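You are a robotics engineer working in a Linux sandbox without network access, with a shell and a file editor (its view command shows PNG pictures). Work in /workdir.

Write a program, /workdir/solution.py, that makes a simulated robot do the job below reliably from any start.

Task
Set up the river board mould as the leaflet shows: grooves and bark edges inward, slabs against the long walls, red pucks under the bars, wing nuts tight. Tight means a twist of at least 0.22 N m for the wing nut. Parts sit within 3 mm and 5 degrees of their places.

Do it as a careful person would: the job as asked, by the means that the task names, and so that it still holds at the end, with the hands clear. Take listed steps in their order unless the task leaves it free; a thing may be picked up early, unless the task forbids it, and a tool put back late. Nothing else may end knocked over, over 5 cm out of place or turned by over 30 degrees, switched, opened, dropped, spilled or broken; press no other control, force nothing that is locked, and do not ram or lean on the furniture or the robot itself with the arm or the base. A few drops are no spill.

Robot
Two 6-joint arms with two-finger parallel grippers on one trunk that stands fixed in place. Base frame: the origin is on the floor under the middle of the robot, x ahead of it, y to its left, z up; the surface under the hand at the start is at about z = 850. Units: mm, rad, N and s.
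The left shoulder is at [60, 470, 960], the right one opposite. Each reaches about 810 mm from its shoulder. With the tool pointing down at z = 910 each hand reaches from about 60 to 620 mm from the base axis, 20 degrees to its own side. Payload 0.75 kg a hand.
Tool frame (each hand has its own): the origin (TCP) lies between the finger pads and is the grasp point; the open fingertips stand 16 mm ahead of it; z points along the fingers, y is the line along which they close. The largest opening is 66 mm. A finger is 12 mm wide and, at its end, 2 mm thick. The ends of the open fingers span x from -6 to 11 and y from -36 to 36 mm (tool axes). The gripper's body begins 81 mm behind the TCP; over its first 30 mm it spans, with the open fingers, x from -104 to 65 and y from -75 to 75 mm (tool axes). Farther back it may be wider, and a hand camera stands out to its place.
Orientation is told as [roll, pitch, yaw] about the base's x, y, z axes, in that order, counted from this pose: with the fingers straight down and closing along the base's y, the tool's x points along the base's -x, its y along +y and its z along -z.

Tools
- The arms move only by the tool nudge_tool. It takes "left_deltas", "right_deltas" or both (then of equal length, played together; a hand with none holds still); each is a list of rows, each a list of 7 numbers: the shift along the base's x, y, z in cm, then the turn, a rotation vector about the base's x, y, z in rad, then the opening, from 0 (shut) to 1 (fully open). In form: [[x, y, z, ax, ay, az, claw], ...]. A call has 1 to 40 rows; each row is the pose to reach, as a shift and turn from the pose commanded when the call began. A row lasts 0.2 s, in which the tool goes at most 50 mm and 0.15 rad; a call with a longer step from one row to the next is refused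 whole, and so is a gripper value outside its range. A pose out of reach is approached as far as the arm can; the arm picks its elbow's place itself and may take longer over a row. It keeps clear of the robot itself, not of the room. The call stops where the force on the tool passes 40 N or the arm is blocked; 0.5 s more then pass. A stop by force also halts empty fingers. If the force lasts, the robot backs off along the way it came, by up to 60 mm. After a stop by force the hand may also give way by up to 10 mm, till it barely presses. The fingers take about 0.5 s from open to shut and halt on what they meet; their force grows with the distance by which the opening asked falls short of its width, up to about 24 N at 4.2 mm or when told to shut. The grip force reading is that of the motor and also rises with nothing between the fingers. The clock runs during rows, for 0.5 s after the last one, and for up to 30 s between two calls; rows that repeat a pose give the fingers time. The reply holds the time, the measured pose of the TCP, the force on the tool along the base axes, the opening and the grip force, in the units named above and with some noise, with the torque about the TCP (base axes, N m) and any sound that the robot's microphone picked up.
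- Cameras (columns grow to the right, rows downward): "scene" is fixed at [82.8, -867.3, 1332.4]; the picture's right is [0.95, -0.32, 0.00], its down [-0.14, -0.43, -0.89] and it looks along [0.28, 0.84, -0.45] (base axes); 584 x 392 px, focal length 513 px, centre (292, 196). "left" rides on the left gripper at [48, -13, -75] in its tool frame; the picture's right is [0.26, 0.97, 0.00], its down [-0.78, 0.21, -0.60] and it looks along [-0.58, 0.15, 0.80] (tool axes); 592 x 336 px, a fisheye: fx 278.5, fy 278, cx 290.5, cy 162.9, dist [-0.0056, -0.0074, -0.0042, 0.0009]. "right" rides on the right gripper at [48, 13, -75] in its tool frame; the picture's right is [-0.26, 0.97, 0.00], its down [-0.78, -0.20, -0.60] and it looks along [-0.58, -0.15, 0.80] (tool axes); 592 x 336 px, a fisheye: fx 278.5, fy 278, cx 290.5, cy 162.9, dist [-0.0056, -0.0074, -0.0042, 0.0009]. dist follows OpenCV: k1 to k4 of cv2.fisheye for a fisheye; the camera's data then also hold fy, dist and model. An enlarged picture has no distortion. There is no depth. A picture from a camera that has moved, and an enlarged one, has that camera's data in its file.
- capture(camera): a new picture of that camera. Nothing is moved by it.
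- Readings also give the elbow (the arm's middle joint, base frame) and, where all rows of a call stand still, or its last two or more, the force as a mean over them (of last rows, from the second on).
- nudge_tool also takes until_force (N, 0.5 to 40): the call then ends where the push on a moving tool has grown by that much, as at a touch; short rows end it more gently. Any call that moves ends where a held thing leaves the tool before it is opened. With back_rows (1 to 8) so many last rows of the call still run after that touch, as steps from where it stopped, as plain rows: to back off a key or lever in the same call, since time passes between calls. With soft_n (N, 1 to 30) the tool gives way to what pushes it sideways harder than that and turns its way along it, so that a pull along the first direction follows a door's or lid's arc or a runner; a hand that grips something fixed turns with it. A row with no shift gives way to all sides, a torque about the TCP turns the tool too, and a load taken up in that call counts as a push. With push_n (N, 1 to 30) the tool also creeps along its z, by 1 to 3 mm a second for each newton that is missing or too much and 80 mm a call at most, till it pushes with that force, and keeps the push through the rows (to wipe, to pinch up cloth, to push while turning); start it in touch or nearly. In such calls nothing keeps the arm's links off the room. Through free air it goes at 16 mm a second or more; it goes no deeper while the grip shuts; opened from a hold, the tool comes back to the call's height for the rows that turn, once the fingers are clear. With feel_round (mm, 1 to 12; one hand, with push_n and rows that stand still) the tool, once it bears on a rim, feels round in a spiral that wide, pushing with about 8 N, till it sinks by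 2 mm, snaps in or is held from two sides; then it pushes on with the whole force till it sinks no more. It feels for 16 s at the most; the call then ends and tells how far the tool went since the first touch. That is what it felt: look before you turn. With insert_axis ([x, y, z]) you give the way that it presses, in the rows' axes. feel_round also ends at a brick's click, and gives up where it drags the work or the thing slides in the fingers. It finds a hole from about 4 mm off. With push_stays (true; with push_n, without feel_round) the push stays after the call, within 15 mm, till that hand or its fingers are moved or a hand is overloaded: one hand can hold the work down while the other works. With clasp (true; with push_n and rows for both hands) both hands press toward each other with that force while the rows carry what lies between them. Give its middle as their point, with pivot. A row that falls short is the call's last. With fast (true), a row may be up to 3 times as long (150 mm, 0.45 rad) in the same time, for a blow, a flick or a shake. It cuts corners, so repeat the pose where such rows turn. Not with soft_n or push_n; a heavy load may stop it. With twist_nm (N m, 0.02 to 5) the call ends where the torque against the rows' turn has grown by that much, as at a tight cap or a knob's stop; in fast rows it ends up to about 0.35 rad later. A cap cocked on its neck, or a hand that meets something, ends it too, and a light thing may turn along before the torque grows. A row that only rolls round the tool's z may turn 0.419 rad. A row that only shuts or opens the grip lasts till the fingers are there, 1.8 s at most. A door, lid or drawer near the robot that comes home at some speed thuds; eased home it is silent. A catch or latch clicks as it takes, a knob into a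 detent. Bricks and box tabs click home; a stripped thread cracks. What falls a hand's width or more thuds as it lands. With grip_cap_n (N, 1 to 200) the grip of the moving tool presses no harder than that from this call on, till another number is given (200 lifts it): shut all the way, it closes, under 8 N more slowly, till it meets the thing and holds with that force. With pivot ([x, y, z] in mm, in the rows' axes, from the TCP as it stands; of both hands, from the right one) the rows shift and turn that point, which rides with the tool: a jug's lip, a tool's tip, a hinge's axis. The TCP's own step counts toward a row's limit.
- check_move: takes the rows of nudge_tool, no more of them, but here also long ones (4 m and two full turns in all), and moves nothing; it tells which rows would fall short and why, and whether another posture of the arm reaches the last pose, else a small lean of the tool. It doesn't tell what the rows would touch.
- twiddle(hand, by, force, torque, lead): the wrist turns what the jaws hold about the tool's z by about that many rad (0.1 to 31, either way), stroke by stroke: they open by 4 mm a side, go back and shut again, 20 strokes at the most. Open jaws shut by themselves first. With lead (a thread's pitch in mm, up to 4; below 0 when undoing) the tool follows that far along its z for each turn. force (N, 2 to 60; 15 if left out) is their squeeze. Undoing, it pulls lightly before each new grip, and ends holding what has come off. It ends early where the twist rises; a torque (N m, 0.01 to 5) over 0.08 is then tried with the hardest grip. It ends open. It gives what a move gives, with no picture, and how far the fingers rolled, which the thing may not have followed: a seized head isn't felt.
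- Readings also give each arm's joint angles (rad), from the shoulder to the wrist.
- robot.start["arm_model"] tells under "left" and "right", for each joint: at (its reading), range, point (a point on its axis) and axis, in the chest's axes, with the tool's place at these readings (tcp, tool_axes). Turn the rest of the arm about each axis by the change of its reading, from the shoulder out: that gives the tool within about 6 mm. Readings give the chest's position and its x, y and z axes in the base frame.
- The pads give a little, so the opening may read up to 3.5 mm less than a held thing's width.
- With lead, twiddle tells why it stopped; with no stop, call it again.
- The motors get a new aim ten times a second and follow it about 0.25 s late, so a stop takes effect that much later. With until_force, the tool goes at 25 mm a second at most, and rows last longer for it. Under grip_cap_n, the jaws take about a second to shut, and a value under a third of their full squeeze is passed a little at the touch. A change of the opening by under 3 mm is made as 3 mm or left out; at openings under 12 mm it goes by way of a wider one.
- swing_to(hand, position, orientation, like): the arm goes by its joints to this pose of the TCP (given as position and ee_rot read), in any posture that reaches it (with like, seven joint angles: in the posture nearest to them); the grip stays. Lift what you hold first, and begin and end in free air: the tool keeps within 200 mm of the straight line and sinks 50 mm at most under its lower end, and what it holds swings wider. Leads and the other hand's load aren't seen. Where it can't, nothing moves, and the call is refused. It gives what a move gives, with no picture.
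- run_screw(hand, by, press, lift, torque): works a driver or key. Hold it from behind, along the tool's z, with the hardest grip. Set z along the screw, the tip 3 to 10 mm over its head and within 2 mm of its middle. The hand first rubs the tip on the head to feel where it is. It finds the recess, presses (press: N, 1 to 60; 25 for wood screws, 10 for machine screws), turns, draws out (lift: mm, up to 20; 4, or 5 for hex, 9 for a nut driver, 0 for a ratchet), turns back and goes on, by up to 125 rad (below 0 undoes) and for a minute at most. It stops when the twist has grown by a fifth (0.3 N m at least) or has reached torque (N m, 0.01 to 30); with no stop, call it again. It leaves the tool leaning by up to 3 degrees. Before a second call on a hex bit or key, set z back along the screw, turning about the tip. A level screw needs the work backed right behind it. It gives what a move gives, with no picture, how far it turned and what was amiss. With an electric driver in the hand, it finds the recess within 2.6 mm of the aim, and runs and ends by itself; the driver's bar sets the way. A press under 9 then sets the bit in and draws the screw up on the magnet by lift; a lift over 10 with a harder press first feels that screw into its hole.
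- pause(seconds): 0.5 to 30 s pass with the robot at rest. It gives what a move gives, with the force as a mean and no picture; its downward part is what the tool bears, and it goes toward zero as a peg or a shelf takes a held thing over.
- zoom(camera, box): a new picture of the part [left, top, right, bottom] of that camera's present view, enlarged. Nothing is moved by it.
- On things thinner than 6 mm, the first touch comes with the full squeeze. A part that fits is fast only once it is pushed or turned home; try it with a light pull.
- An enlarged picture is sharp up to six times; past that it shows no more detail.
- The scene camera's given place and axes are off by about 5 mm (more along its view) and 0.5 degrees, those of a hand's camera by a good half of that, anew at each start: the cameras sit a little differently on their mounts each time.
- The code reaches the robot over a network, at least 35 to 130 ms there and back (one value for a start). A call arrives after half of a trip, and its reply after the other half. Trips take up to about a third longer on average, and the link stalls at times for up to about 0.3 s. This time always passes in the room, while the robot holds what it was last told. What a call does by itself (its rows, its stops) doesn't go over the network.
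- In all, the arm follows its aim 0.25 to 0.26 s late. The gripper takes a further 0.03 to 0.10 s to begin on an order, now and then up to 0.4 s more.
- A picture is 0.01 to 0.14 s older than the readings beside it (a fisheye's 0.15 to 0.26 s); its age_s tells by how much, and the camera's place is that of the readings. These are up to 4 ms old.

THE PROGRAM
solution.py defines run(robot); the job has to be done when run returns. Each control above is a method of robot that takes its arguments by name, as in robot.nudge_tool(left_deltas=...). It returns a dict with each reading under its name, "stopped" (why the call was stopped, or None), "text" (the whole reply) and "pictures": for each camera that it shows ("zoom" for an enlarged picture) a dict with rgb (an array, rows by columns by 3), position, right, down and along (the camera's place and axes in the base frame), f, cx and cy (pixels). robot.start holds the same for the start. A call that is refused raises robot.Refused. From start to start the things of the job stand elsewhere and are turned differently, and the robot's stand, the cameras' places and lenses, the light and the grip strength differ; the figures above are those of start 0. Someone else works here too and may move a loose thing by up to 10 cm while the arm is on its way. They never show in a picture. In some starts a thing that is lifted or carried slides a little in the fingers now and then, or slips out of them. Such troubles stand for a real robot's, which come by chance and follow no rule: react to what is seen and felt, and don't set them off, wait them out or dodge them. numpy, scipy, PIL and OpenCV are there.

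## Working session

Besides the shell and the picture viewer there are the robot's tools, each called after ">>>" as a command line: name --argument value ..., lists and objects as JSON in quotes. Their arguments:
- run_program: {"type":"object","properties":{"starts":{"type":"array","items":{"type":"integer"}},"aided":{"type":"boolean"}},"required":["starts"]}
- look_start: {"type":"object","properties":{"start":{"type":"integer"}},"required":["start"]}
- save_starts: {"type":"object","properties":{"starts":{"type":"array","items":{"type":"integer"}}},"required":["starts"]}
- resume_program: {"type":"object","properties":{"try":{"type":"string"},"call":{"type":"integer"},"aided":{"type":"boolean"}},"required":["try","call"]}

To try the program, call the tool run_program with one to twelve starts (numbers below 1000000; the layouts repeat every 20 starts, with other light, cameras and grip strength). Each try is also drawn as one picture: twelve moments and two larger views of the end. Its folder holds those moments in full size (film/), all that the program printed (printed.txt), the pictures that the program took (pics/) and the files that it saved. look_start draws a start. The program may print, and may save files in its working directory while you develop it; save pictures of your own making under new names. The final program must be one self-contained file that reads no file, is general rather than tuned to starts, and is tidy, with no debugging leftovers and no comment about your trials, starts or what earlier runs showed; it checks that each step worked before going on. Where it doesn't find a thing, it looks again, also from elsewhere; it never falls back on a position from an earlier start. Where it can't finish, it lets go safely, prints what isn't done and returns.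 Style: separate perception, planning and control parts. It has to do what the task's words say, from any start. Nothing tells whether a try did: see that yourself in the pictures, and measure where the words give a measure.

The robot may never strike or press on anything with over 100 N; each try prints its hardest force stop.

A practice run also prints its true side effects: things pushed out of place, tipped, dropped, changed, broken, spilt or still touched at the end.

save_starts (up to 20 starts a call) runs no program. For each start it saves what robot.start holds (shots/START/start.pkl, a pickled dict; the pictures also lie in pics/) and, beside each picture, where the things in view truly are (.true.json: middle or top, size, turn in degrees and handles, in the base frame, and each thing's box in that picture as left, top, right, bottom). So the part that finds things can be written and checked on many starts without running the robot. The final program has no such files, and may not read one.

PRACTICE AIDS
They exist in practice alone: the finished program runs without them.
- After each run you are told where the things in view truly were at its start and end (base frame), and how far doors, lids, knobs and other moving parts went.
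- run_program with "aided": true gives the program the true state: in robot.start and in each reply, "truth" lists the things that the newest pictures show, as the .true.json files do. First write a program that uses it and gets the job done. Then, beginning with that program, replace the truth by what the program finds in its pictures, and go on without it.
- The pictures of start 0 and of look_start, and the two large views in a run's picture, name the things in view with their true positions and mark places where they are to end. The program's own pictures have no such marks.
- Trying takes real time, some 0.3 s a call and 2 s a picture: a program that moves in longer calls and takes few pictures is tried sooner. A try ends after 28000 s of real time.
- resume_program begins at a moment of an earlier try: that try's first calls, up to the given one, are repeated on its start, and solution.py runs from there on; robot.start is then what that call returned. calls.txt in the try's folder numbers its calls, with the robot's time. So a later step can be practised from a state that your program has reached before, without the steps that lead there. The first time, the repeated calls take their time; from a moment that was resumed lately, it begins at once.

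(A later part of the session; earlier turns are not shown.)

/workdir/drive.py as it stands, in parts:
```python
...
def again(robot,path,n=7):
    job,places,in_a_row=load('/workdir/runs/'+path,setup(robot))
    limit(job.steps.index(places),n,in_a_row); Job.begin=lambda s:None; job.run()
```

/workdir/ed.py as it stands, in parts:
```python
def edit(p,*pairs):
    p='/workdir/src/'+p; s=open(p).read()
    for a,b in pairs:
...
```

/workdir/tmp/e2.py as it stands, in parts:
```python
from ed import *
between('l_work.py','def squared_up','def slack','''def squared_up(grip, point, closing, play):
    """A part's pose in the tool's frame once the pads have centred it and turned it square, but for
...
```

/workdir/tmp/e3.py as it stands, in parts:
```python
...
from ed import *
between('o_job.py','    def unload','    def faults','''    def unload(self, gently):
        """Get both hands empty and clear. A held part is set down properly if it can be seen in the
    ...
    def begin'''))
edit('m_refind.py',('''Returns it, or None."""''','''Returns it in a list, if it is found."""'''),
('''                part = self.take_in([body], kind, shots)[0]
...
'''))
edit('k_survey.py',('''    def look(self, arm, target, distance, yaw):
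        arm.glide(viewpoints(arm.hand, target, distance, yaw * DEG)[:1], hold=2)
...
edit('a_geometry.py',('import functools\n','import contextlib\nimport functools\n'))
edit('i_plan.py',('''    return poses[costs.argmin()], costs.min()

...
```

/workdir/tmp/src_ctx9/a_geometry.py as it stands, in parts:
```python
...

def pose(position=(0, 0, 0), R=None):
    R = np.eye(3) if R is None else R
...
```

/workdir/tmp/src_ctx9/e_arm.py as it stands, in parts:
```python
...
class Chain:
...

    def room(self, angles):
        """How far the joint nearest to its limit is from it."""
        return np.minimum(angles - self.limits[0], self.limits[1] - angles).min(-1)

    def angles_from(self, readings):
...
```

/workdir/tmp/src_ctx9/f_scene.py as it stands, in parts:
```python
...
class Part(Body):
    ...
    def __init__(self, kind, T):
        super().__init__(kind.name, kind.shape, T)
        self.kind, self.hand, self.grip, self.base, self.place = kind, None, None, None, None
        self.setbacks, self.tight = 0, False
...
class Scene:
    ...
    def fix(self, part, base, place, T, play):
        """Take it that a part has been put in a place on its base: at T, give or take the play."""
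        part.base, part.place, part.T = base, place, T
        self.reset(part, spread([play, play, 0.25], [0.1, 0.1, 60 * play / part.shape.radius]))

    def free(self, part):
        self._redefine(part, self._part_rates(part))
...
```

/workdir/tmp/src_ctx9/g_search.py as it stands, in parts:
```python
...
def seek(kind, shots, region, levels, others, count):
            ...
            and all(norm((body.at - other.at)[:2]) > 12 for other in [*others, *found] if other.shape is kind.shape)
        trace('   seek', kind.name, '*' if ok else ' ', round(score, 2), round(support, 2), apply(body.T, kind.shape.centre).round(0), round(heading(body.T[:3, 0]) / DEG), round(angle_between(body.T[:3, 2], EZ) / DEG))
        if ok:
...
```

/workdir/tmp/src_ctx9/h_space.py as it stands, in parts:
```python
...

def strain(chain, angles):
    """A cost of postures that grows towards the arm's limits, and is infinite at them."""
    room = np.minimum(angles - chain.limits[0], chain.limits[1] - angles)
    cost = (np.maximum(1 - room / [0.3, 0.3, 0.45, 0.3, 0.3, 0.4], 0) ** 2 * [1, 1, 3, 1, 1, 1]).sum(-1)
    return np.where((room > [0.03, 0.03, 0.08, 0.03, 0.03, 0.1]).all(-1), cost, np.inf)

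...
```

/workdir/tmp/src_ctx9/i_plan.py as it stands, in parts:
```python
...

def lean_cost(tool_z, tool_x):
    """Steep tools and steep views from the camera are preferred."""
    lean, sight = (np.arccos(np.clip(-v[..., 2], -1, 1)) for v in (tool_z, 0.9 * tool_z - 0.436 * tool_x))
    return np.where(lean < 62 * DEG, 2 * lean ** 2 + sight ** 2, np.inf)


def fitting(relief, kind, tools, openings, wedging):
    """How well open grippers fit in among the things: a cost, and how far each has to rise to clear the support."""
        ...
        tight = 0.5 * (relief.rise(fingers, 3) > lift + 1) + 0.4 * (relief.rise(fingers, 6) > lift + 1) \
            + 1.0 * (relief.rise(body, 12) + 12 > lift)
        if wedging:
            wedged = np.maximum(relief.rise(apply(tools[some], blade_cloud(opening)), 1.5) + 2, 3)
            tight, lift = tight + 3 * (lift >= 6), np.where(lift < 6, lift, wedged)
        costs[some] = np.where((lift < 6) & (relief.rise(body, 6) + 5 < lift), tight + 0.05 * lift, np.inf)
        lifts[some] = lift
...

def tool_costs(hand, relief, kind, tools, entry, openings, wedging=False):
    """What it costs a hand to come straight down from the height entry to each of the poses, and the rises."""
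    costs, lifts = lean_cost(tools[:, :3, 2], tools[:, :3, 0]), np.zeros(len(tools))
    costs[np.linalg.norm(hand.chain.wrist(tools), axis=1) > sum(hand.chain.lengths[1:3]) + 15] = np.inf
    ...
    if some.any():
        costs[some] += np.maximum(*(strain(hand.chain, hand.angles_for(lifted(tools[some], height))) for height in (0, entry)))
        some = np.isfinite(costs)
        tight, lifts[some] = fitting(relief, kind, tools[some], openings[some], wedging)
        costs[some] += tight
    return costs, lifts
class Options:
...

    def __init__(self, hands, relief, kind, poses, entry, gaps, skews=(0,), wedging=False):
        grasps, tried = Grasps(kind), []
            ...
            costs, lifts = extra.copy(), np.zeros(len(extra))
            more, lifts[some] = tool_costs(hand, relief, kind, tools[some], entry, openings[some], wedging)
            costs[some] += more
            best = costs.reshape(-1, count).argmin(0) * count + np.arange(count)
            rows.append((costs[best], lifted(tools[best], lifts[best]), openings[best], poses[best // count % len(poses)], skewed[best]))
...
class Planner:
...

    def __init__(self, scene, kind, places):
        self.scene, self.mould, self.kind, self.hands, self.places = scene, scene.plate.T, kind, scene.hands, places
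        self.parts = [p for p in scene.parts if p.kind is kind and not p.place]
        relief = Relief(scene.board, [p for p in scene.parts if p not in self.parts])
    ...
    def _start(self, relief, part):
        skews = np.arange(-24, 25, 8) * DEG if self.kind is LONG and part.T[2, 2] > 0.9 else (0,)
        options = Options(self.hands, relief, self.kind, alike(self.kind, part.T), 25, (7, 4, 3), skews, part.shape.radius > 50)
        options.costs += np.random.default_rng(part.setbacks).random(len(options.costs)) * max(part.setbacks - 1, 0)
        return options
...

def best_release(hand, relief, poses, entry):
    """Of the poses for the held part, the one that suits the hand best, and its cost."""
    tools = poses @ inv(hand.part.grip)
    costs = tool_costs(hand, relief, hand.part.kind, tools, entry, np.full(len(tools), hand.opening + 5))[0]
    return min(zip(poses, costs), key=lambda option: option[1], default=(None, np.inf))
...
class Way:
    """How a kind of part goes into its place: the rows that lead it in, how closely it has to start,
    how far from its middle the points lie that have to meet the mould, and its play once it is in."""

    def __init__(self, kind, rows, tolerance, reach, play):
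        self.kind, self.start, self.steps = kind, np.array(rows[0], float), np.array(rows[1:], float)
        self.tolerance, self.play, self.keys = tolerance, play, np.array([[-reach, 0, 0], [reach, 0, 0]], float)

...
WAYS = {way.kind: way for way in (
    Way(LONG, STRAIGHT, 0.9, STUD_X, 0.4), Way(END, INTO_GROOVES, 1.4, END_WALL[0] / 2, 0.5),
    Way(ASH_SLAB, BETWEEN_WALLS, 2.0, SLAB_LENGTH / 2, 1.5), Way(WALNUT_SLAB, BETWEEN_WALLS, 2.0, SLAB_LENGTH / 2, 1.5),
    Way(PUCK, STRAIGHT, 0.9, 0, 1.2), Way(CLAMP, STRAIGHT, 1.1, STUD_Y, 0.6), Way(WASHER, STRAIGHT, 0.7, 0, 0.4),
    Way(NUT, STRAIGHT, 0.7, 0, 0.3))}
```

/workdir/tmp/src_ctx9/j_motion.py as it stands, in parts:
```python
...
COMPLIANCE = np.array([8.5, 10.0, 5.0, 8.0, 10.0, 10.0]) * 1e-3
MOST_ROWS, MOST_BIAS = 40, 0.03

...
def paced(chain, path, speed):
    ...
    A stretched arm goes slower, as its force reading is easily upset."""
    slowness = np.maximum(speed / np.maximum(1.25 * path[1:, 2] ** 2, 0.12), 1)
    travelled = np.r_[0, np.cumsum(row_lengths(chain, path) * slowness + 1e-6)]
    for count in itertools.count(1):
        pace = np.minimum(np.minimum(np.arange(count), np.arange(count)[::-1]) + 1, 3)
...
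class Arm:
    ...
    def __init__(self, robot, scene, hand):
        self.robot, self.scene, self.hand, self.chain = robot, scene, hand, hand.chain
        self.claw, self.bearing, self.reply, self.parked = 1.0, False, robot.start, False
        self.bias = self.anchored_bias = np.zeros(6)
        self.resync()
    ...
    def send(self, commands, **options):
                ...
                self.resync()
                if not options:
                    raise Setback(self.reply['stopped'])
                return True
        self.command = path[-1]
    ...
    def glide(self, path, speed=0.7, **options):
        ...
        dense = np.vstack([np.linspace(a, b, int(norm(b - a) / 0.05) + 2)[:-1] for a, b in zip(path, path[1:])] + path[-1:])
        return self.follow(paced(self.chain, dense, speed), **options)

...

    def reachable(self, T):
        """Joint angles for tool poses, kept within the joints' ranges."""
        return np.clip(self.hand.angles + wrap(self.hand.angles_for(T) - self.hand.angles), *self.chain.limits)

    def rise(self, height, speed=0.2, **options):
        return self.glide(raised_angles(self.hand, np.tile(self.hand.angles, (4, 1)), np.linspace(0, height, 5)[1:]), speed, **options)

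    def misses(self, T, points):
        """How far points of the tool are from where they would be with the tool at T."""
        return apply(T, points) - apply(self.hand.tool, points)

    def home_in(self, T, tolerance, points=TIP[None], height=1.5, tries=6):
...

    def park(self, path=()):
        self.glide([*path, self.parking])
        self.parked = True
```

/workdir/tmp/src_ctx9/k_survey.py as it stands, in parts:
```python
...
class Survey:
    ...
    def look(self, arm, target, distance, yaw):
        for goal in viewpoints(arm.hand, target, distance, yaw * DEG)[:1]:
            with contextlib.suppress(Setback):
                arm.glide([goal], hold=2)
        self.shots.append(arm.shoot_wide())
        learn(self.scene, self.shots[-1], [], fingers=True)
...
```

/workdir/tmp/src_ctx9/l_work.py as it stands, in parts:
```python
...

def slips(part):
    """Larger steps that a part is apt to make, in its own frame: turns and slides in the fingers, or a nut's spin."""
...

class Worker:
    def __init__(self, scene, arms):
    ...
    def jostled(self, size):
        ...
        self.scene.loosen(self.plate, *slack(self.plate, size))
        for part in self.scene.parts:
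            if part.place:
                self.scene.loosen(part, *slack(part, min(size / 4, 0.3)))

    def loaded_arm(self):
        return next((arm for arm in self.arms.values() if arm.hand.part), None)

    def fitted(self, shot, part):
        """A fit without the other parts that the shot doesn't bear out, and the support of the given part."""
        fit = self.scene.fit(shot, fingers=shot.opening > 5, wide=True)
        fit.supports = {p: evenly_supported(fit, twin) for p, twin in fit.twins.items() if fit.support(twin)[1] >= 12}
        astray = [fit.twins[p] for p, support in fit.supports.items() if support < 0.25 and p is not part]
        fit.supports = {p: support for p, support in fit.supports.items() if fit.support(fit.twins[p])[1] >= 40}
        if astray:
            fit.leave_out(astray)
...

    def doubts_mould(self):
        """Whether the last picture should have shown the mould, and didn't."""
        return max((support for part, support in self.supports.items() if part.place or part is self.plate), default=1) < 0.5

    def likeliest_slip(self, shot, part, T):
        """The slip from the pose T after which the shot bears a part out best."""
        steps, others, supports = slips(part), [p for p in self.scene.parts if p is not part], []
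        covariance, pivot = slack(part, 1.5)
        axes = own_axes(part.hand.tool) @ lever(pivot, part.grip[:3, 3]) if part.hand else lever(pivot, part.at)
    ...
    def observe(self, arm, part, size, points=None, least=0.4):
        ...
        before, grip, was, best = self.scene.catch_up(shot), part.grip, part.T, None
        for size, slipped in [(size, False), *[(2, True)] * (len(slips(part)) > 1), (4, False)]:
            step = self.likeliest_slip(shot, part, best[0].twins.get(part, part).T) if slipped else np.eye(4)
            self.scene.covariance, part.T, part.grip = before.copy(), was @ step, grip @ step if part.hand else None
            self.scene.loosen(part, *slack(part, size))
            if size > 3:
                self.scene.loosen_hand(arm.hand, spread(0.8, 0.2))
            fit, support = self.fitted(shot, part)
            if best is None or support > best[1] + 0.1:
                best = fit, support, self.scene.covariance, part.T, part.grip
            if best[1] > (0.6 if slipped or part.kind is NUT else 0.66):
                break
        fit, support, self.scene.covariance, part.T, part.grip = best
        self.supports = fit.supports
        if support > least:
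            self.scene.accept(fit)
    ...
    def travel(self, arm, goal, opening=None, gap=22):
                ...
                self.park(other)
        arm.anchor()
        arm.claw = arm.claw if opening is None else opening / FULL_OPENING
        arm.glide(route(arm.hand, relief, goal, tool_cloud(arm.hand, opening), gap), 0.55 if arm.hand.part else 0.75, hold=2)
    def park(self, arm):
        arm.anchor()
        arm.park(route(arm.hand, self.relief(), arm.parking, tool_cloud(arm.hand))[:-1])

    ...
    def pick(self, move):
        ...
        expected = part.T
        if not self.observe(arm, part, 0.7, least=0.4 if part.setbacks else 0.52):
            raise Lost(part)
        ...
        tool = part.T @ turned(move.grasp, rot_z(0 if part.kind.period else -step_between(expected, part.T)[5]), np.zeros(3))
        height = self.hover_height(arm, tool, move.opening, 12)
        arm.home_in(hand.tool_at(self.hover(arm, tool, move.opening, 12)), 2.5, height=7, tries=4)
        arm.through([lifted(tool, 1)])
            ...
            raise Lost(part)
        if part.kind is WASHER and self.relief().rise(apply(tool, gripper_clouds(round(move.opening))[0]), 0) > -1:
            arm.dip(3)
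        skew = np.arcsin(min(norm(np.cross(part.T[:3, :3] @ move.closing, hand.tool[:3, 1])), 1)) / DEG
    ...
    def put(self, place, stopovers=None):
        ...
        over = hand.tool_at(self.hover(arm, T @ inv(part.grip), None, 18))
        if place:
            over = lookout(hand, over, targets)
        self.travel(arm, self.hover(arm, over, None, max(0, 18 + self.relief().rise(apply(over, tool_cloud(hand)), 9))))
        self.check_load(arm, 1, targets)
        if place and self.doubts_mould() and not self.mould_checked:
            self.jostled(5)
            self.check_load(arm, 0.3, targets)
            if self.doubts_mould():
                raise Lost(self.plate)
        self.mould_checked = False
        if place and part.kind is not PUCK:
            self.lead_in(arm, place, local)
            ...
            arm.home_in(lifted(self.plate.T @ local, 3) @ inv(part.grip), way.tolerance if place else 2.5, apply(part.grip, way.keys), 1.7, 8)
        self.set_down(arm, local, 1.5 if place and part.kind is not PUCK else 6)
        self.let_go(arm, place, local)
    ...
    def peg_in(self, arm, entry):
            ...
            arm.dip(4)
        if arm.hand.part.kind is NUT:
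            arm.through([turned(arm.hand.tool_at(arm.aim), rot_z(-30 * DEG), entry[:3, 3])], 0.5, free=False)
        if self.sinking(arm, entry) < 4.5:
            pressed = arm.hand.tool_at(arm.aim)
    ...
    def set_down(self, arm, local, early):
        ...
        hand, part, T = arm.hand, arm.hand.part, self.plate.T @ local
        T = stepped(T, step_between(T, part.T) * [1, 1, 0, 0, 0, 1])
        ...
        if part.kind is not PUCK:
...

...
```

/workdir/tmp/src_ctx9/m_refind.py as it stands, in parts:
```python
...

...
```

```bash
cd /workdir && sed -n 105,120p src/a_geometry.py; grep -n "on_level\|angle_between\|STUDS" src/*.py | cut -c1-140; cat > tmp/e1.py <<'EOF'
import sys; sys.path.insert(0,'/workdir')
from ed import *
# ---- arm
edit('e_arm.py',
("""    def room(self, angles):
        \"\"\"How far the joint nearest to its limit is from it.\"\"\"
        return np.minimum(angles - self.limits[0], self.limits[1] - angles).min(-1)
""","""    def span(self, bend):
        \"\"\"The wrist's distance from the shoulder at a bend of the elbow, as inverse tells it.\"\"\"
        upper, fore = self.lengths[1:3]
        return np.sqrt(upper ** 2 + fore ** 2 + 2 * upper * fore * np.where(bend < 0, 1 - bend, np.cos(bend)))
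"""))
edit('j_motion.py',
("""    slowness = np.maximum(speed / np.maximum(1.25 * path[1:, 2] ** 2, 0.12), 1)
    travelled = np.r_[0, np.cumsum(row_lengths(chain, path) * slowness + 1e-6)]
""","""    bends = path[1:, 2]
    lengths = np.maximum(row_lengths(chain, path) * np.maximum(speed / np.maximum(1.25 * bends ** 2, 0.12), 1),
                         speed * np.abs(np.diff(path[:, 2])) / np.maximum(0.2 * (bends - 0.2), 0.02))
    travelled = np.r_[0, np.cumsum(lengths + 1e-6)]
"""),
("MOST_ROWS, MOST_BIAS = 40, 0.03","MOST_ROWS, MOST_BIAS, EASY_BEND = 40, 0.03, 0.33"),
("""        self.claw, self.bearing, self.reply, self.parked = 1.0, False, robot.start, False
""","""        self.claw, self.haste, self.bearing, self.reply, self.parked = 1.0, 1.0, False, robot.start, False
"""),
("""                if not options:
                    raise Setback""","""                if not options:
                    self.haste = max(0.7 * self.haste, 0.4)
                    raise Setback"""),
("paced(self.chain, dense, speed), **options)","paced(self.chain, dense, min(speed, max(speed * self.haste, 0.15))), **options)"),
("""        \"\"\"Joint angles for tool poses, kept within the joints' ranges.\"\"\"
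        return np.clip(""","""        \"\"\"Joint angles for tool poses, kept within the joints' ranges. Where the elbow would be too
        straight, the tool leans about its tip.\"\"\"
        chain, tip = self.chain, apply(T, TIP)
        excess = np.clip(chain.span(self.hand.angles_for(T)[..., 2]) - chain.span(EASY_BEND), 0, 15)
        axis = np.cross(T[..., :3, 2], unit(chain.wrist(T)))
        R = rot(axis * (excess / (chain.lengths[5] + TIP[2]) / np.maximum((axis ** 2).sum(-1), 0.3))[..., None]) @ T[..., :3, :3]
        T = pose(tip - R @ TIP, R)
        return np.clip("""),
("""    def park(self, path=()):
        self.glide(""","""    def park(self, path=()):
        self.anchor()
        self.glide("""))
edit('k_survey.py',("""            with contextlib.suppress(Setback):
                arm.glide""","""            with contextlib.suppress(Setback):
                arm.anchor()
                arm.glide"""))
edit('l_work.py',("""        arm.anchor()
        arm.park(route""","""        arm.park(route"""))
# ---- nuts
edit('n_nuts.py',
('"""Returns whether the nut has come tight."""','"""Returns whether the stroke was held up, and whether the nut has come tight."""'),
("""        return tight

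    def run""","""        return stopped, tight

    def run"""),
("""            tight = self.stroke()
            if tight or not""","""            stopped, tight = self.stroke()
            if stopped or not"""))
# ---- planning
edit('h_space.py',
("""def strain(chain, angles):
    \"\"\"A cost of postures that grows towards the arm's limits, and is infinite at them.\"\"\"""",
"""def strain(chain, angles, leeway=0):
    \"\"\"A cost of postures that grows towards the arm's limits, and is infinite at them.\"\"\""""),
("(room > [0.03, 0.03, 0.08, 0.03, 0.03, 0.1]).all(-1)","(room > [0.03, 0.03, 0.08 - 0.23 * leeway, 0.03, 0.03, 0.1]).all(-1)"))
edit('i_plan.py',
("def lean_cost(tool_z, tool_x):","def lean_cost(tool_z, tool_x, leeway=0):"),
("lean < 62 * DEG,","lean < (62 + 8 * leeway) * DEG,"),
("def fitting(relief, kind, tools, openings, wedging):","def fitting(relief, kind, tools, openings, wedging, leeway):"),
("""            + 1.0 * (relief.rise(body, 12) + 12 > lift)
""","""            + 1.0 * (relief.rise(body, 12) + 12 > lift) + 8 * (kind is WASHER) * (lift > 0) * (1 - tools[some, 2, 2] ** 2)
"""),
("np.where((lift < 6) & (relief","np.where((lift < 6 + 6 * leeway) & (relief"),
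("""def tool_costs(hand, relief, kind, tools, entry, openings, wedging=False):
    \"\"\"What it costs a hand to come straight down from the height entry to each of the poses, and the rises.\"\"\"
    costs, lifts = lean_cost(tools[:, :3, 2], tools[:, :3, 0]), np.zeros(len(tools))""",
"""def tool_costs(hand, relief, kind, tools, entry, openings, wedging=False, leeway=0):
    \"\"\"What it costs a hand to come straight down from the height entry to each of the poses, and the rises.
    With leeway, the margins are used up that a plan keeps for a part that slides in the fingers.\"\"\"
    costs, lifts = lean_cost(tools[:, :3, 2], tools[:, :3, 0], leeway), np.zeros(len(tools))"""),
("hand.angles_for(lifted(tools[some], height))) for","hand.angles_for(lifted(tools[some], height)), leeway) for"),
("openings[some], wedging)\n        costs[some] += tight","openings[some], wedging, leeway)\n        costs[some] += tight"),
("np.full(len(tools), hand.opening + 5))[0]","np.full(len(tools), hand.opening + 5), leeway=1)[0]"),
("""    def __init__(self, scene, kind, places):
        self.scene, self.mould, self.kind, self.hands, self.places = scene, scene.plate.T, kind, scene.hands, places
""","""    def __init__(self, scene, kind, places, askew):
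        self.scene, self.mould, self.kind, self.hands, self.places = scene, scene.plate.T, kind, scene.hands, places
        self.skews = np.arange(-24, 25, 8) * DEG if askew else (0,)
"""),
("""        skews = np.arange(-24, 25, 8) * DEG if self.kind is LONG and part.T[2, 2] > 0.9 else (0,)
        options = Options(self.hands, relief, self.kind, alike(self.kind, part.T), 25, (7, 4, 3), skews, part.shape.radius > 50)
""","""        options = Options(self.hands, relief, self.kind, alike(self.kind, part.T), 25, (7, 4, 3), self.skews, part.shape.radius > 50)
"""),
("""def best_release(""","""def plan_move(scene, places):
    \"\"\"The next move towards the places. Long walls may always be taken askew, other parts only if need be.\"\"\"
    kind = places[0].kind
    return (kind is not LONG and Planner(scene, kind, places, False).next_move()) or Planner(scene, kind, places, True).next_move()


def best_release("""),
("""    how far from its middle the points lie that have to meet the mould, and its play once it is in.\"\"\"

    def __init__(self, kind, rows, tolerance, reach, play):
        self.kind, self.start, self.steps = kind, np.array(rows[0], float), np.array(rows[1:], float)
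""","""    how far from its middle the points lie that have to meet the mould, its play once it is in, and
    how far over its place it may be let go of.\"\"\"

    def __init__(self, kind, rows, tolerance, reach, play, fall):
        self.kind, self.start, self.steps, self.fall = kind, np.array(rows[0], float), np.array(rows[1:], float), fall
"""),
("""    Way(LONG, STRAIGHT, 0.9, STUD_X, 0.4), Way(END, INTO_GROOVES, 1.4, END_WALL[0] / 2, 0.5),
    Way(ASH_SLAB, BETWEEN_WALLS, 2.0, SLAB_LENGTH / 2, 1.5), Way(WALNUT_SLAB, BETWEEN_WALLS, 2.0, SLAB_LENGTH / 2, 1.5),
    Way(PUCK, STRAIGHT, 0.9, 0, 1.2), Way(CLAMP, STRAIGHT, 1.1, STUD_Y, 0.6), Way(WASHER, STRAIGHT, 0.7, 0, 0.4),
    Way(NUT, STRAIGHT, 0.7, 0, 0.3))}""",
"""    Way(LONG, STRAIGHT, 0.9, STUD_X, 0.4, 3.5), Way(END, INTO_GROOVES, 1.4, END_WALL[0] / 2, 0.5, 3.5),
    *(Way(kind, BETWEEN_WALLS, 2.0, SLAB_LENGTH / 2, 1.5, 3.5) for kind in (ASH_SLAB, WALNUT_SLAB)),
    Way(PUCK, STRAIGHT, 0.9, 0, 1.2, 6), Way(CLAMP, STRAIGHT, 1.1, STUD_Y, 0.6, 3.5),
    Way(WASHER, STRAIGHT, 0.7, 0, 0.4, 8), Way(NUT, STRAIGHT, 0.7, 0, 0.3, 6))}"""))
edit('o_job.py',("move = Planner(self.scene, kind, vacant).next_move()","move = plan_move(self.scene, vacant)"))
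EOF
python3 tmp/e1.py; grep -n "\.room(" src/*.py
```

```text
    return np.array([np.cos(angle), np.sin(angle), 0.0])
src/a_geometry.py:52:def angle_between(a, b):
src/c_parts.py:13:STUDS = [np.array([x, y, STUD_TOP]) for y in (STUD_Y, -STUD_Y) for x in (-STUD_X, STUD_X)]
src/d_vision.py:49:    def on_level(self, pixels, z):
src/g_search.py:219:        trace('   seek', kind.name, '*' if ok else ' ', round(score, 2), round(support, 2), apply(body.T, kind.shape.cen
```

```bash
cd /workdir && cat > tmp/e2.py <<'EOF'
import sys; sys.path.insert(0,'/workdir')
from ed import *
edit('i_plan.py',
(" + 8 * (kind is WASHER) * (lift > 0) * (1 - tools[some, 2, 2] ** 2)",""),
("""            costs[some] += more
""","""            costs[some] += more + (picking and kind is WASHER) * 8 * (lifts[some] > 0) * (1 - tools[some, 2, 2] ** 2)
"""),
("gaps, skews=(0,), wedging=False):","gaps, skews=(0,), picking=False):"),
("entry, openings[some], wedging)\n            costs","entry, openings[some], picking and kind.shape.radius > 50)\n            costs"),
("self.skews, part.shape.radius > 50)","self.skews, picking=True)"))
edit('f_scene.py',
("self.kind, self.hand, self.grip, self.base, self.place = kind, None, None, None, None","self.kind, self.hand, self.grip, self.base, self.place, self.seat = kind, None, None, None, None, None"),
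("""        part.base, part.place, part.T = base, place, T
""","""        part.base, part.place, part.T, part.seat = base, place, T, inv(base.T) @ T
"""),
("""    def free(self, part):""","""    def move_plate(self, T):
        \"\"\"Take it that the plate has been pushed to the pose T, with all that is on it.\"\"\"
        motion, self.board_on_plate = T @ inv(self.plate.T), inv(T) @ self.board
        for part in self.parts:
            if part.base or part is self.plate:
                part.T = motion @ part.T

    def free(self, part):"""))
between('l_work.py','def slips(part):','class Worker:','''def slips(part, far=False):
    """Larger steps that a part is apt to make, in its own frame: turns and slides in the fingers, or a nut's spin."""
    if not part.hand:
        return pose(R=axis_turns(2, np.arange(0, 180, 9 if part.kind is NUT and part.T[2, 2] > 0.9 and not far else 180) * DEG))
    if far:
        rolls, swings, shifts = (0,), np.array([-32, -20, -10, 10, 20, 32]), box_corners((0,), (0,), (-7, 0, 7))
    else:
        rolls, swings, shifts = (0, 7, -7, 14, -14) if part.kind is LONG else (0,), np.array([0, 6, -6, 12, -12, 20, -20]), np.zeros((1, 3))
    turns = [rot(np.array([roll, swing, 0]) * DEG) for swing in swings * (1 if part.shape.radius > 50 else 2) for roll in rolls]
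    grips = [shifted(turned(part.grip, R, TIP), step) for R in turns for step in shifts]
    return inv(part.grip) @ np.array([*grips, *shifted(part.grip, box_corners((-5, 0, 5), (0,), (-6, 0, 5)) * (2 if far else 1))])


''')
edit('l_work.py',
("""        for part in self.scene.parts:
            if part.place:
                self.scene.loosen(part, *slack(part, min(size / 4, 0.3)))
""","""        for part in self.scene.parts:
            if part.place and WAYS[part.kind].play > 1:
                self.scene.loosen(part, *slack(part, min(size / 4, 0.3)))
            elif part.place and part.shape.radius > 50:
                self.scene.fix(part, self.plate, part.place, self.plate.T @ part.seat, WAYS[part.kind].play)

    def unsettle(self, part, size):
        \"\"\"Allow for a part's having moved by about size mm. What sits firmly in the mould takes that along.\"\"\"
        covariance, pivot = slack(part, size)
        if part.place and WAYS[part.kind].play < 1:
            self.scene.loosen(self.plate, *slack(self.plate, size))
            covariance = spread(0, [0, 0, 2.5 * size * (part.kind is NUT)])
        self.scene.loosen(part, covariance, pivot)
"""),
("""    def doubts_mould(self):
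        \"\"\"Whether the last picture should have shown the mould, and didn't.\"\"\"
        return max((support for part, support in self.supports.items() if part.place or part is self.plate), default=1) < 0.5

    def likeliest_slip(self, shot, part, T):
        \"\"\"The slip from the pose T after which the shot bears a part out best.\"\"\"
        steps, others, supports = slips(part), [p for p in self.scene.parts if p is not part], []
""","""    def glance(self, arm):
        \"\"\"Learn from a wide picture, and return it.\"\"\"
        shot = arm.shoot_wide()
        fit = self.fitted(shot, arm.hand.part)[0]
        self.supports = fit.supports if fit.support()[0] > 0.45 else {part: 0 for part in fit.supports if part.place or part is self.plate}
        if fit.support()[0] > 0.45:
            self.scene.accept(fit)
        snapshot(shot.refresh(), self.scene.parts + shot.screens, 'look')
        return shot

    def mould_support(self):
        \"\"\"How well the last wide picture bore the mould out.\"\"\"
        return np.mean([support for part, support in self.supports.items()
                        if part is self.plate or part.place and part.shape.radius > 50] or [1])

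    def sight_mould(self, arm):
        \"\"\"See that the mould is where it is thought to be, before the held part comes down on it.\"\"\"
        checked, self.mould_checked = self.mould_checked, False
        for size, height in ((0, 0), (5, 0), (5, 70)):
            if size:
                self.jostled(size)
            if height:
                arm.rise(height)
            self.glance(arm)
            trace('   mould', round(self.mould_support(), 2))
            if self.mould_support() > (0.35 if checked else 0.5):
                return
        raise Lost(self.plate)

    def likeliest_slip(self, shot, part, T, steps):
        \"\"\"The slip from the pose T after which the shot bears a part out best.\"\"\"
        others, supports = [p for p in self.scene.parts if p is not part], []
"""),
("""        for size, slipped in [(size, False), *[(2, True)] * (len(slips(part)) > 1), (4, False)]:
            step = self.likeliest_slip(shot, part, best[0].twins.get(part, part).T) if slipped else np.eye(4)
            self.scene.covariance, part.T, part.grip = before.copy(), was @ step, grip @ step if part.hand else None
            self.scene.loosen(part, *slack(part, size))
            if size > 3:
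                self.scene.loosen_hand(arm.hand, spread(0.8, 0.2))
            fit, support = self.fitted(shot, part)
            if best is None or support > best[1] + 0.1:
                best = fit, support, self.scene.covariance, part.T, part.grip
            if best[1] > (0.6 if slipped or part.kind is NUT else 0.66):
                break
        fit, support, self.scene.covariance, part.T, part.grip = best
        self.supports = fit.supports
""","""        for size, steps, enough in ((size, None, 0.6 if part.kind is NUT else 0.66), (2, slips(part), 0.6),
                                    (4, None, least + 0.05), (2, slips(part, far=True), 0)):
            if steps is not None and len(steps) == 1:
                continue
            step = np.eye(4) if steps is None else self.likeliest_slip(shot, part, best[0].twins.get(part, part).T, steps)
            self.scene.covariance, part.T, part.grip = before.copy(), was @ step, grip @ step if part.hand else None
            self.unsettle(part, size)
            if size > 3:
                self.scene.loosen_hand(arm.hand, spread(0.8, 0.2))
            fit, support = self.fitted(shot, part)
            if best is None or support > best[1] + (0.15 if part.hand and steps is not None else 0.1):
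                best = fit, support, self.scene.covariance, part.T, part.grip
            if best[1] > enough:
                break
        fit, support, self.scene.covariance, part.T, part.grip = best
"""),
("least=0.4 if part.setbacks else 0.52):","least=max(0.52 - 0.1 * part.setbacks, 0.28)):"),
("""        height = self.hover_height(arm, tool, move.opening, 12)
""","""        fingers = apply(tool, gripper_clouds(round(move.opening))[0])
        grounded = part.kind is WASHER and self.relief().rise(fingers, 0) > -1
        if grounded:
            tool = shifted(tool, (part.at - fingers[fingers[:, 2] < fingers[:, 2].min() + 0.9].mean(0)) * [1, 1, 0])
        height = self.hover_height(arm, tool, move.opening, 12)
"""),
("""        if part.kind is WASHER and self.relief().rise(apply(tool, gripper_clouds(round(move.opening))[0]), 0) > -1:
            arm.dip(3)""","""        if grounded:
            arm.dip(3)"""),
("""        if place and self.doubts_mould() and not self.mould_checked:
            self.jostled(5)
            self.check_load(arm, 0.3, targets)
            if self.doubts_mould():
                raise Lost(self.plate)
        self.mould_checked = False
""","""        if place:
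            self.sight_mould(arm)
"""),
("self.set_down(arm, local, 1.5 if place and part.kind is not PUCK else 6)","self.set_down(arm, local, way.fall if place else 6)"),
("""        if arm.hand.part.kind is NUT:
            arm.through([turned(arm.hand.tool_at(arm.aim), rot_z(-30 * DEG), entry[:3, 3])], 0.5, free=False)
""",""),
("""        T = stepped(T, step_between(T, part.T) * [1, 1, 0, 0, 0, 1])
""","""        tilted = part.kind in (WASHER, NUT)
        T = stepped(T, step_between(T, part.T) * [1, 1, 0, tilted, tilted, 1])
"""),
("+ 1, 0, 8)), -np.inf","+ 1, 0, 12)), -np.inf"),
("            if self.sinking(arm, T) <= -1.5:\n","            if self.sinking(arm, T) <= -early:\n"),
("""    def put_back(self, arm):""","""    def on_stud(self, part):
        local = apply(inv(self.plate.T), part.at)
        return part.kind in (WASHER, NUT) and norm(np.abs(local[:2]) - [STUD_X, STUD_Y]) < 3 and local[2] < STUD_TOP - 4

    def put_back(self, arm):"""))
edit('o_job.py',("            if arm.hand.opening < 1:\n","            if arm.hand.opening < 1 or worker.on_stud(part):\n"))
edit('m_refind.py',
("""        shot = arm.shoot_wide()
        fit = self.worker.fitted(shot, None)[0]
        self.worker.supports = fit.supports
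        if fit.support()[0] > 0.45:
            self.scene.accept(fit)
            for part, support in fit.supports.items():
                self.best_supports[part] = max(support, self.best_supports.get(part, 0))
        snapshot(shot.refresh(), self.scene.parts + shot.screens, 'look')
        return [shot]
""","""        shot = self.worker.glance(arm)
        for part, support in self.worker.supports.items():
            self.best_supports[part] = max(support, self.best_supports.get(part, 0))
        return [shot]
"""))
between('m_refind.py','    def check_mould(self):','    def levels(','''    def relocate(self, shots):
        """Seek the mould anew: by a long wall that stands on it, or else by the bare plate."""
        walls = [part for part in self.scene.parts if part.kind is LONG and part.place]
        region = np.c_[circle(160, 16, self.plate.at[:2]), np.zeros(16)]
        poses = [body.T @ pose(R=rot_z(turn)) @ inv(wall.seat) for wall in walls[:1] for turn in (0, np.pi)
                 for body in seek(LONG, shots, region, [self.plate.at[2]], [], 2)] or [find_plate(shots, self.plate.at[2])[1]]
        poses = [T @ pose(R=rot_z(np.pi * (T[:3, 0] @ self.plate.T[:3, 0] < 0))) for T in poses]
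        self.scene.move_plate(min(poses, key=lambda T: norm(T[:3, 3] - self.plate.at)))

    def check_mould(self):
        """Look the mould over, as it may have been pushed. Returns whether it was found."""
        shots = []
        for size, yaw, least in ((4, 0, 0.6), (8, 80, 0.6), (8, -50, 0.55), (12, 30, 0.5), (12, -80, 0.45), (8, 0, 0.45)):
            self.worker.jostled(size)
            shots += self.look(self.plate.at, 300, yaw)
            trace('   mould', round(self.worker.mould_support(), 2))
            if self.worker.mould_support() > least:
                self.worker.mould_checked = True
                return True
            if len(shots) > 1 and self.worker.mould_support() < 0.4:
                self.relocate([shot.refresh() for shot in shots])
        return False

''')
edit('c_parts.py',("STUDS = [np.array([x, y, STUD_TOP]) for y in (STUD_Y, -STUD_Y) for x in (-STUD_X, STUD_X)]\n",""))
edit('g_search.py',("round(angle_between(body.T[:3, 2], EZ) / DEG)","round(np.arccos(min(body.T[2, 2], 1)) / DEG)"))
between('a_geometry.py','def angle_between','def pose(','')
EOF
python3 tmp/e2.py; sed -n 40,60p src/d_vision.py; grep -n "def spread" -A6 src/*.py; grep -n "def level\|level(" src/*.py | cut -c1-100; cat tmp/t1.py
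```

```text
    def project(self, points):
        """Pixels and depths of points in the base frame."""
        local = (points - self.eye) @ self.camera.T[:3, :3]
        return local[..., :2] / np.maximum(local[..., 2:], 1e-3) * self.focal + self.centre, local[..., 2]

    def rays(self, pixels):
        flat = (np.asarray(pixels, float) - self.centre) / self.focal
        return np.concatenate([flat, np.ones_like(flat[..., :1])], -1) @ self.camera.T[:3, :3].T

    def on_level(self, pixels, z):
        rays = self.rays(pixels)
        return self.eye + rays * (z - self.eye[2]) / np.minimum(rays[..., 2:], -1e-3)

    def shows(self, points, border=3):
        pixels, depth = self.project(points)
        return (depth > 15) & ((pixels > border) & (pixels < self.size - 1 - border)).all(-1)

    def hidden(self, points, bodies=()):
        hidden = np.zeros(len(points), bool)
        for body in [*bodies, *self.screens]:
            back = inv(body.T)
src/d_vision.py:184:def spread(shift, turn):
src/d_vision.py-185-    """A covariance of steps, from the standard deviations of shift (mm) and turn (degrees)."""
src/d_vision.py-186-    return np.diag(np.r_[np.broadcast_to(shift, 3), np.broadcast_to(turn, 3) * DEG] ** 2)
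src/d_vision.py-187-
src/d_vision.py-188-
src/d_vision.py-189-def lever(origin, new_origin):
src/d_vision.py-190-    """Takes a step that is told about one origin to the same step told about another."""
--
src/g_search.py:107:def spread_out(points, count):
src/g_search.py-108-    """Indices of some points that lie far from each other."""
src/g_search.py-109-    chosen, distance = [0], np.linalg.norm(points - points[0], axis=1)
src/g_search.py-110-    while len(chosen) < min(count, len(points)):
src/g_search.py-111-        chosen.append(int(distance.argmax()))
src/g_search.py-112-        distance = np.minimum(distance, np.linalg.norm(points - points[chosen[-1]], axis=1))
src/g_search.py-113-    return chosen
src/a_geometry.py:100:def level(angle):
src/b_shapes.py:138:                radial = level(heading(towards) + side * np.arccos(radius / norm
src/d_vision.py:49:    def on_level(self, pixels, z):
src/f_scene.py:185:    def set_level(self, part, T):
src/l_work.py:331:        self.scene.set_level(part, self.plate.T @ local)
src/m_refind.py:66:    def levels(self, kind, region):
import sys; sys.path.insert(0,'/workdir')
from harness import *
from o_job import *
import json
L.out=sys.stdout
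def shot_at(run,call,job):
    r=np.loadtxt(f'runs/{run}/rec.txt'); x=r[r[:,0]<call][-1]; hand=job.scene.hands[int(x[2])]
    eye=(hand.chain.forward(x[9:15])@hand.given_mount)[:3,3]
    f=min(glob.glob(f'runs/{run}/pics/*zoom.json'),key=lambda f:norm(np.array(json.load(open(f))['position'])-eye)); print(f)
    p=json.load(open(f)); p['rgb']=cv2.imread(f.replace('.json','.png'))[...,::-1]
    hand.angles=x[9:15]; return hand,p
if __name__=='__main__':
    run,ck,call=sys.argv[1],sys.argv[2],int(sys.argv[3])
    job,_,_=load(f'runs/{run}/c{ck}.ck'); sc=job.scene
    hand,p=shot_at(run,call,job); hand.opening=28.1
    os.makedirs('tmp/w/snap',exist_ok=True); os.chdir('tmp/w')
    print(np.sqrt(np.diag(sc.covariance)[sc.blocks[sc.plate]]))
    shot=Shot(hand,p)
    for i,size in enumerate((0,5)):
        job.worker.jostled(size)
        fit,_=job.worker.fitted(shot,None)
        print(step_between(sc.plate.T,fit.twins[sc.plate].T)*[1,1,1,57,57,57])
        L.calls=i; snap(shot,fit.bodies+shot.screens,'t')
```

```bash
cd /workdir && python3 - <<'EOF'
import sys; sys.path.insert(0,'/workdir')
from ed import *
between('d_vision.py','    def on_level(','    def shows(','')
s=open('drive.py').read()
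s=s.replace("""    limit(job.steps.index(places),n,in_a_row); Job""","""    upgrade(job)
    limit(job.steps.index(places),n,in_a_row); Job""")
s+='''def upgrade(job):
    for p in job.scene.parts:
        if not hasattr(p,'seat'): p.seat=inv(job.scene.plate.T)@p.T if p.place else None
    for a in job.arms:
        for k,v in dict(adrift=True,anchored_bias=a.bias,haste=1.0).items():
            if not hasattr(a,k): setattr(a,k,v)
'''
open('drive.py','w').write(s)
EOF
grep -n "rays(" src/*.py | cut -c1-120; ./lg runs/034_start24 | grep "===\|!!!\|no plan\|CK" | tail -22 | cut -c1-130; ls runs/034_start24/*.ck | tr '\n' ' '
```

```text
src/d_vision.py:45:    def rays(self, pixels):
src/m_refind.py:38:    def strays(self):
src/o_job.py:113:        self.finder.strays()
src/o_job.py:119:            self.lost = self.finder.strays()
[471 944s] no plan
[471 944s] !!! SETBACK lost a bar
[471 944s] CK c471 call 471
[477 960s] CK c477 call 477
[477 960s] no plan
[477 960s] !!! SETBACK lost a bar
[477 960s] CK c477 call 477
[483 976s] CK c483 call 483
[483 976s] no plan
[483 976s] !!! SETBACK lost a bar
[483 976s] CK c483 call 483
[489 991s] CK c489 call 489
[489 991s] no plan
[489 991s] !!! SETBACK lost a bar
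[489 991s] CK c489 call 489
[495 1007s] CK c495 call 495
[495 1007s] no plan
[495 1007s] !!! SETBACK lost a bar
[495 1007s] CK c495 call 495
[501 1022s] CK c501 call 501
[501 1022s] no plan
[501 1022s] !!! SETBACK lost a bar
runs/034_start24/c102.ck runs/034_start24/c133.ck runs/034_start24/c152.ck runs/034_start24/c155.ck runs/034_start24/c162.ck runs/034_start24/c169.ck runs/034_start24/c184.ck runs/034_start24/c217.ck runs/034_start24/c251.ck runs/034_start24/c262.ck runs/034_start24/c288.ck runs/034_start24/c301.ck runs/034_start24/c321.ck runs/034_start24/c340.ck runs/034_start24/c363.ck runs/034_start24/c383.ck runs/034_start24/c406.ck runs/034_start24/c41.ck runs/034_start24/c415.ck runs/034_start24/c423.ck runs/034_start24/c429.ck runs/034_start24/c435.ck runs/034_start24/c441.ck runs/034_start24/c447.ck runs/034_start24/c453.ck runs/034_start24/c459.ck runs/034_start24/c465.ck runs/034_start24/c471.ck runs/034_start24/c477.ck runs/034_start24/c483.ck runs/034_start24/c489.ck runs/034_start24/c495.ck runs/034_start24/c501.ck runs/034_start24/c67.ck runs/034_start24/c93.ck runs/034_start24/c96.ck 
```

```bash
cd /workdir && python3 - <<'EOF'
import sys; sys.path.insert(0,'/workdir')
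from ed import *
between('d_vision.py','    def rays(','    def shows(','')
EOF
cat > tmp/t2.py <<'EOF'
import sys; sys.path.insert(0,'/workdir')
from drive import *
L.out=sys.stdout
job,places,_=load('runs/034_start24/c429.ck'); upgrade(job); sc=job.scene
for p in sc.parts:
    if p.kind is CLAMP: print(p.place is not None, (inv(sc.plate.T)@p.T)[:3,3].round(1), heading((inv(sc.plate.T)@p.T)[:3,0])/DEG)
t=time.time(); m=plan_move(sc,job.vacant(places)); print(time.time()-t, m and (m.hand.name,m.cost,m.point,m.place,m.opening,(m.part.T@m.grasp)[:3,1:3].round(2)))
arm=job.arms[0]
T=arm.hand.tool_at(np.array([-0.8,-0.2,0.1,0,1.8,0]))
for d in (0,5,10,20,40):
    T2=shifted(T,unit(arm.chain.wrist(T))*(d-15)); a=arm.reachable(T2); print(d,a.round(3),step_between(T2@pose(TIP),arm.hand.tool_at(a)@pose(TIP)).round(3))
print(arm.reachable(np.array([T,T2])).round(3))
EOF
python3 tmp/t2.py
```

```text
True [79.   0.1 39.8] -90.02511202139314
False [203.1  47.7 -17.1] -85.80470913387066
0.943638801574707 ('right', np.float64(10.730640430170503), array([15., -0.,  8.]), None, np.float64(48.166370614359174), array([[-0.03,  0.18],
       [-0.96,  0.27],
       [-0.28, -0.95]]))
0 [-0.8  -0.38  0.46  0.    1.62  0.02] [-0.  0.  0.  0.  0.  0.]
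5 [-0.8  -0.34  0.38  0.    1.66  0.01] [-0.  0.  0.  0.  0.  0.]
10 [-0.8  -0.32  0.33  0.    1.67  0.01] [-0.    0.    0.   -0.01 -0.01  0.  ]
20 [-0.8  -0.32  0.33  0.    1.63  0.01] [-0.    0.    0.   -0.04 -0.04  0.01]
40 [-0.8  -0.16  0.27 -0.    1.78 -0.01] [-45.9   44.34 -70.2    0.14   0.14   0.01]
[[-0.8  -0.32  0.33  0.    1.65  0.01]
 [-0.8  -0.16  0.27 -0.    1.78 -0.01]]
```

```bash
cd /workdir && python3 - <<'EOF'
import sys; sys.path.insert(0,'/workdir')
from ed import *
between('j_motion.py','    def reachable(','    def rise(','''    def reachable(self, T):
        """Joint angles for tool poses, kept within the joints' ranges. Where the elbow would be too
        straight, the tool leans a little about its tip, and beyond that it stays short."""
        chain, outward = self.chain, unit(self.chain.wrist(T))
        excess = np.maximum(chain.span(self.hand.angles_for(T)[..., 2:3]) - chain.span(EASY_BEND), 0)
        axis, gained = np.cross(T[..., :3, 2], outward), np.minimum(excess, 15)
        R = rot(axis * gained / (chain.lengths[5] + TIP[2]) / np.maximum((axis ** 2).sum(-1, keepdims=True), 0.3)) @ T[..., :3, :3]
        angles = self.hand.angles_for(pose(apply(T, TIP) - R @ TIP - outward * (excess - gained), R))
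        return np.clip(self.hand.angles + wrap(angles - self.hand.angles), *chain.limits)

''')
EOF
python3 tmp/t2.py | tail -7; python3 build.py tmp/built.py; python3 lint.py tmp/built.py | tail -8
cat > solution.py <<'EOF'
import sys; sys.path.insert(0,"/workdir")
from drive import *
def run(robot): again(robot,'034_start20/c586.ck',7)
EOF
./lg runs/034_start20 | grep "CK c586" -A3 | cut -c1-150
```

```text
0 [-0.8  -0.38  0.46  0.    1.62  0.02] [-0.  0.  0.  0.  0.  0.]
5 [-0.8  -0.34  0.38  0.    1.66  0.01] [-0.  0.  0.  0.  0.  0.]
10 [-0.8  -0.32  0.33  0.    1.67  0.01] [-0.    0.    0.   -0.01 -0.01  0.  ]
20 [-0.8  -0.32  0.33  0.    1.63  0.01] [-0.    0.    0.   -0.04 -0.04  0.01]
40 [-0.8  -0.32  0.33  0.    1.62  0.01] [-12.45  12.03  -2.65  -0.05  -0.05   0.01]
[[-0.8  -0.32  0.33  0.    1.65  0.01]
 [-0.8  -0.32  0.33  0.    1.62  0.01]]
2879 lines
unused local rolls in slips
unused local shifts in slips
unused local supports in strays
unused local region in relocate
unused local board in levels
unused local heights in levels
unused local distance in refind
longest line 170 over 130: 34
[586 1081s] CK c586 call 586
[586 1081s] CK c586 call 586
[586 1081s] === move nut right place 0.4 [-0. 0. 6.5] lean 5
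[589 1095s] fit right [0.73 211.] [0.05 0.06 -0.04 0.01 0. -0.] [nut 0.75]
[589 1095s] saw nut 0.75 [-0.17 -0.24 0. -0. -0. 0.14]
```

>>> resume_program --try "034_start20" --call 586

```text
start 20: the program ran to its end; ended at 1862 s after 376 calls; force stops 0; side effects: none; picture: runs/037_start20/film.png
truly, at the start (base frame, mm): long mould wall middle [527.0, 10.0, 882.0], turned -96.0 degrees; end wall middle [379.0, 487.0, 882.0], turned -62.0 degrees; clamp bar middle [390.0, -199.0, 870.0], turned -96.0 degrees; long mould wall middle [586.0, 4.0, 882.0], turned 84.0 degrees; end wall middle [566.0, 546.0, 876.0], turned -59.0 degrees; clamp bar middle [384.0, -259.0, 870.0], turned -96.0 degrees; walnut slab middle [455.0, 250.0, 874.0], turned 174.0 degrees; ash slab middle [465.0, 341.0, 874.0], turned 174.0 degrees; pressure puck middle [283.0, -309.0, 869.0], turned -96.0 degrees; wide washer middle [278.0, -361.0, 871.0], turned -96.0 degrees; pressure puck middle [353.0, -316.0, 869.0], turned -96.0 degrees; wide washer middle [347.0, -368.0, 871.0], turned -96.0 degrees; pressure puck middle [433.0, -328.0, 869.0], turned 84.0 degrees; wide washer middle [417.0, -375.0, 871.0], turned -96.0 degrees; pressure puck middle [546.0, -366.0, 869.0], turned -24.0 degrees; wide washer middle [487.0, -383.0, 871.0], turned -96.0 degrees
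truly, at the end (base frame, mm): long mould wall middle [289.0, 35.0, 899.0], turned -96.0 degrees; end wall middle [393.0, 176.0, 899.0], turned 84.0 degrees; clamp bar middle [370.0, -53.0, 927.0], turned 84.0 degrees; long mould wall middle [465.0, 18.0, 899.0], turned 84.0 degrees; end wall middle [362.0, -123.0, 899.0], turned -96.0 degrees; clamp bar middle [386.0, 105.0, 927.0], turned -95.0 degrees; walnut slab middle [329.0, 30.0, 891.0], turned -96.0 degrees; ash slab middle [425.0, 21.0, 891.0], turned 84.0 degrees; pressure puck middle [421.0, -59.0, 911.0], turned 18.0 degrees; wide washer middle [456.0, -62.0, 936.0], turned 136.0 degrees; pressure puck middle [316.0, -46.0, 911.0], turned 19.0 degrees; wide washer middle [282.0, -45.0, 936.0], turned 28.0 degrees; pressure puck middle [438.0, 102.0, 911.0], turned 170.0 degrees; wide washer middle [298.0, 114.0, 936.0], turned -147.0 degrees; pressure puck middle [333.0, 111.0, 911.0], turned -30.0 degrees; wide washer middle [472.0, 97.0, 936.0], turned -34.0 degrees
The mould is set up.
```

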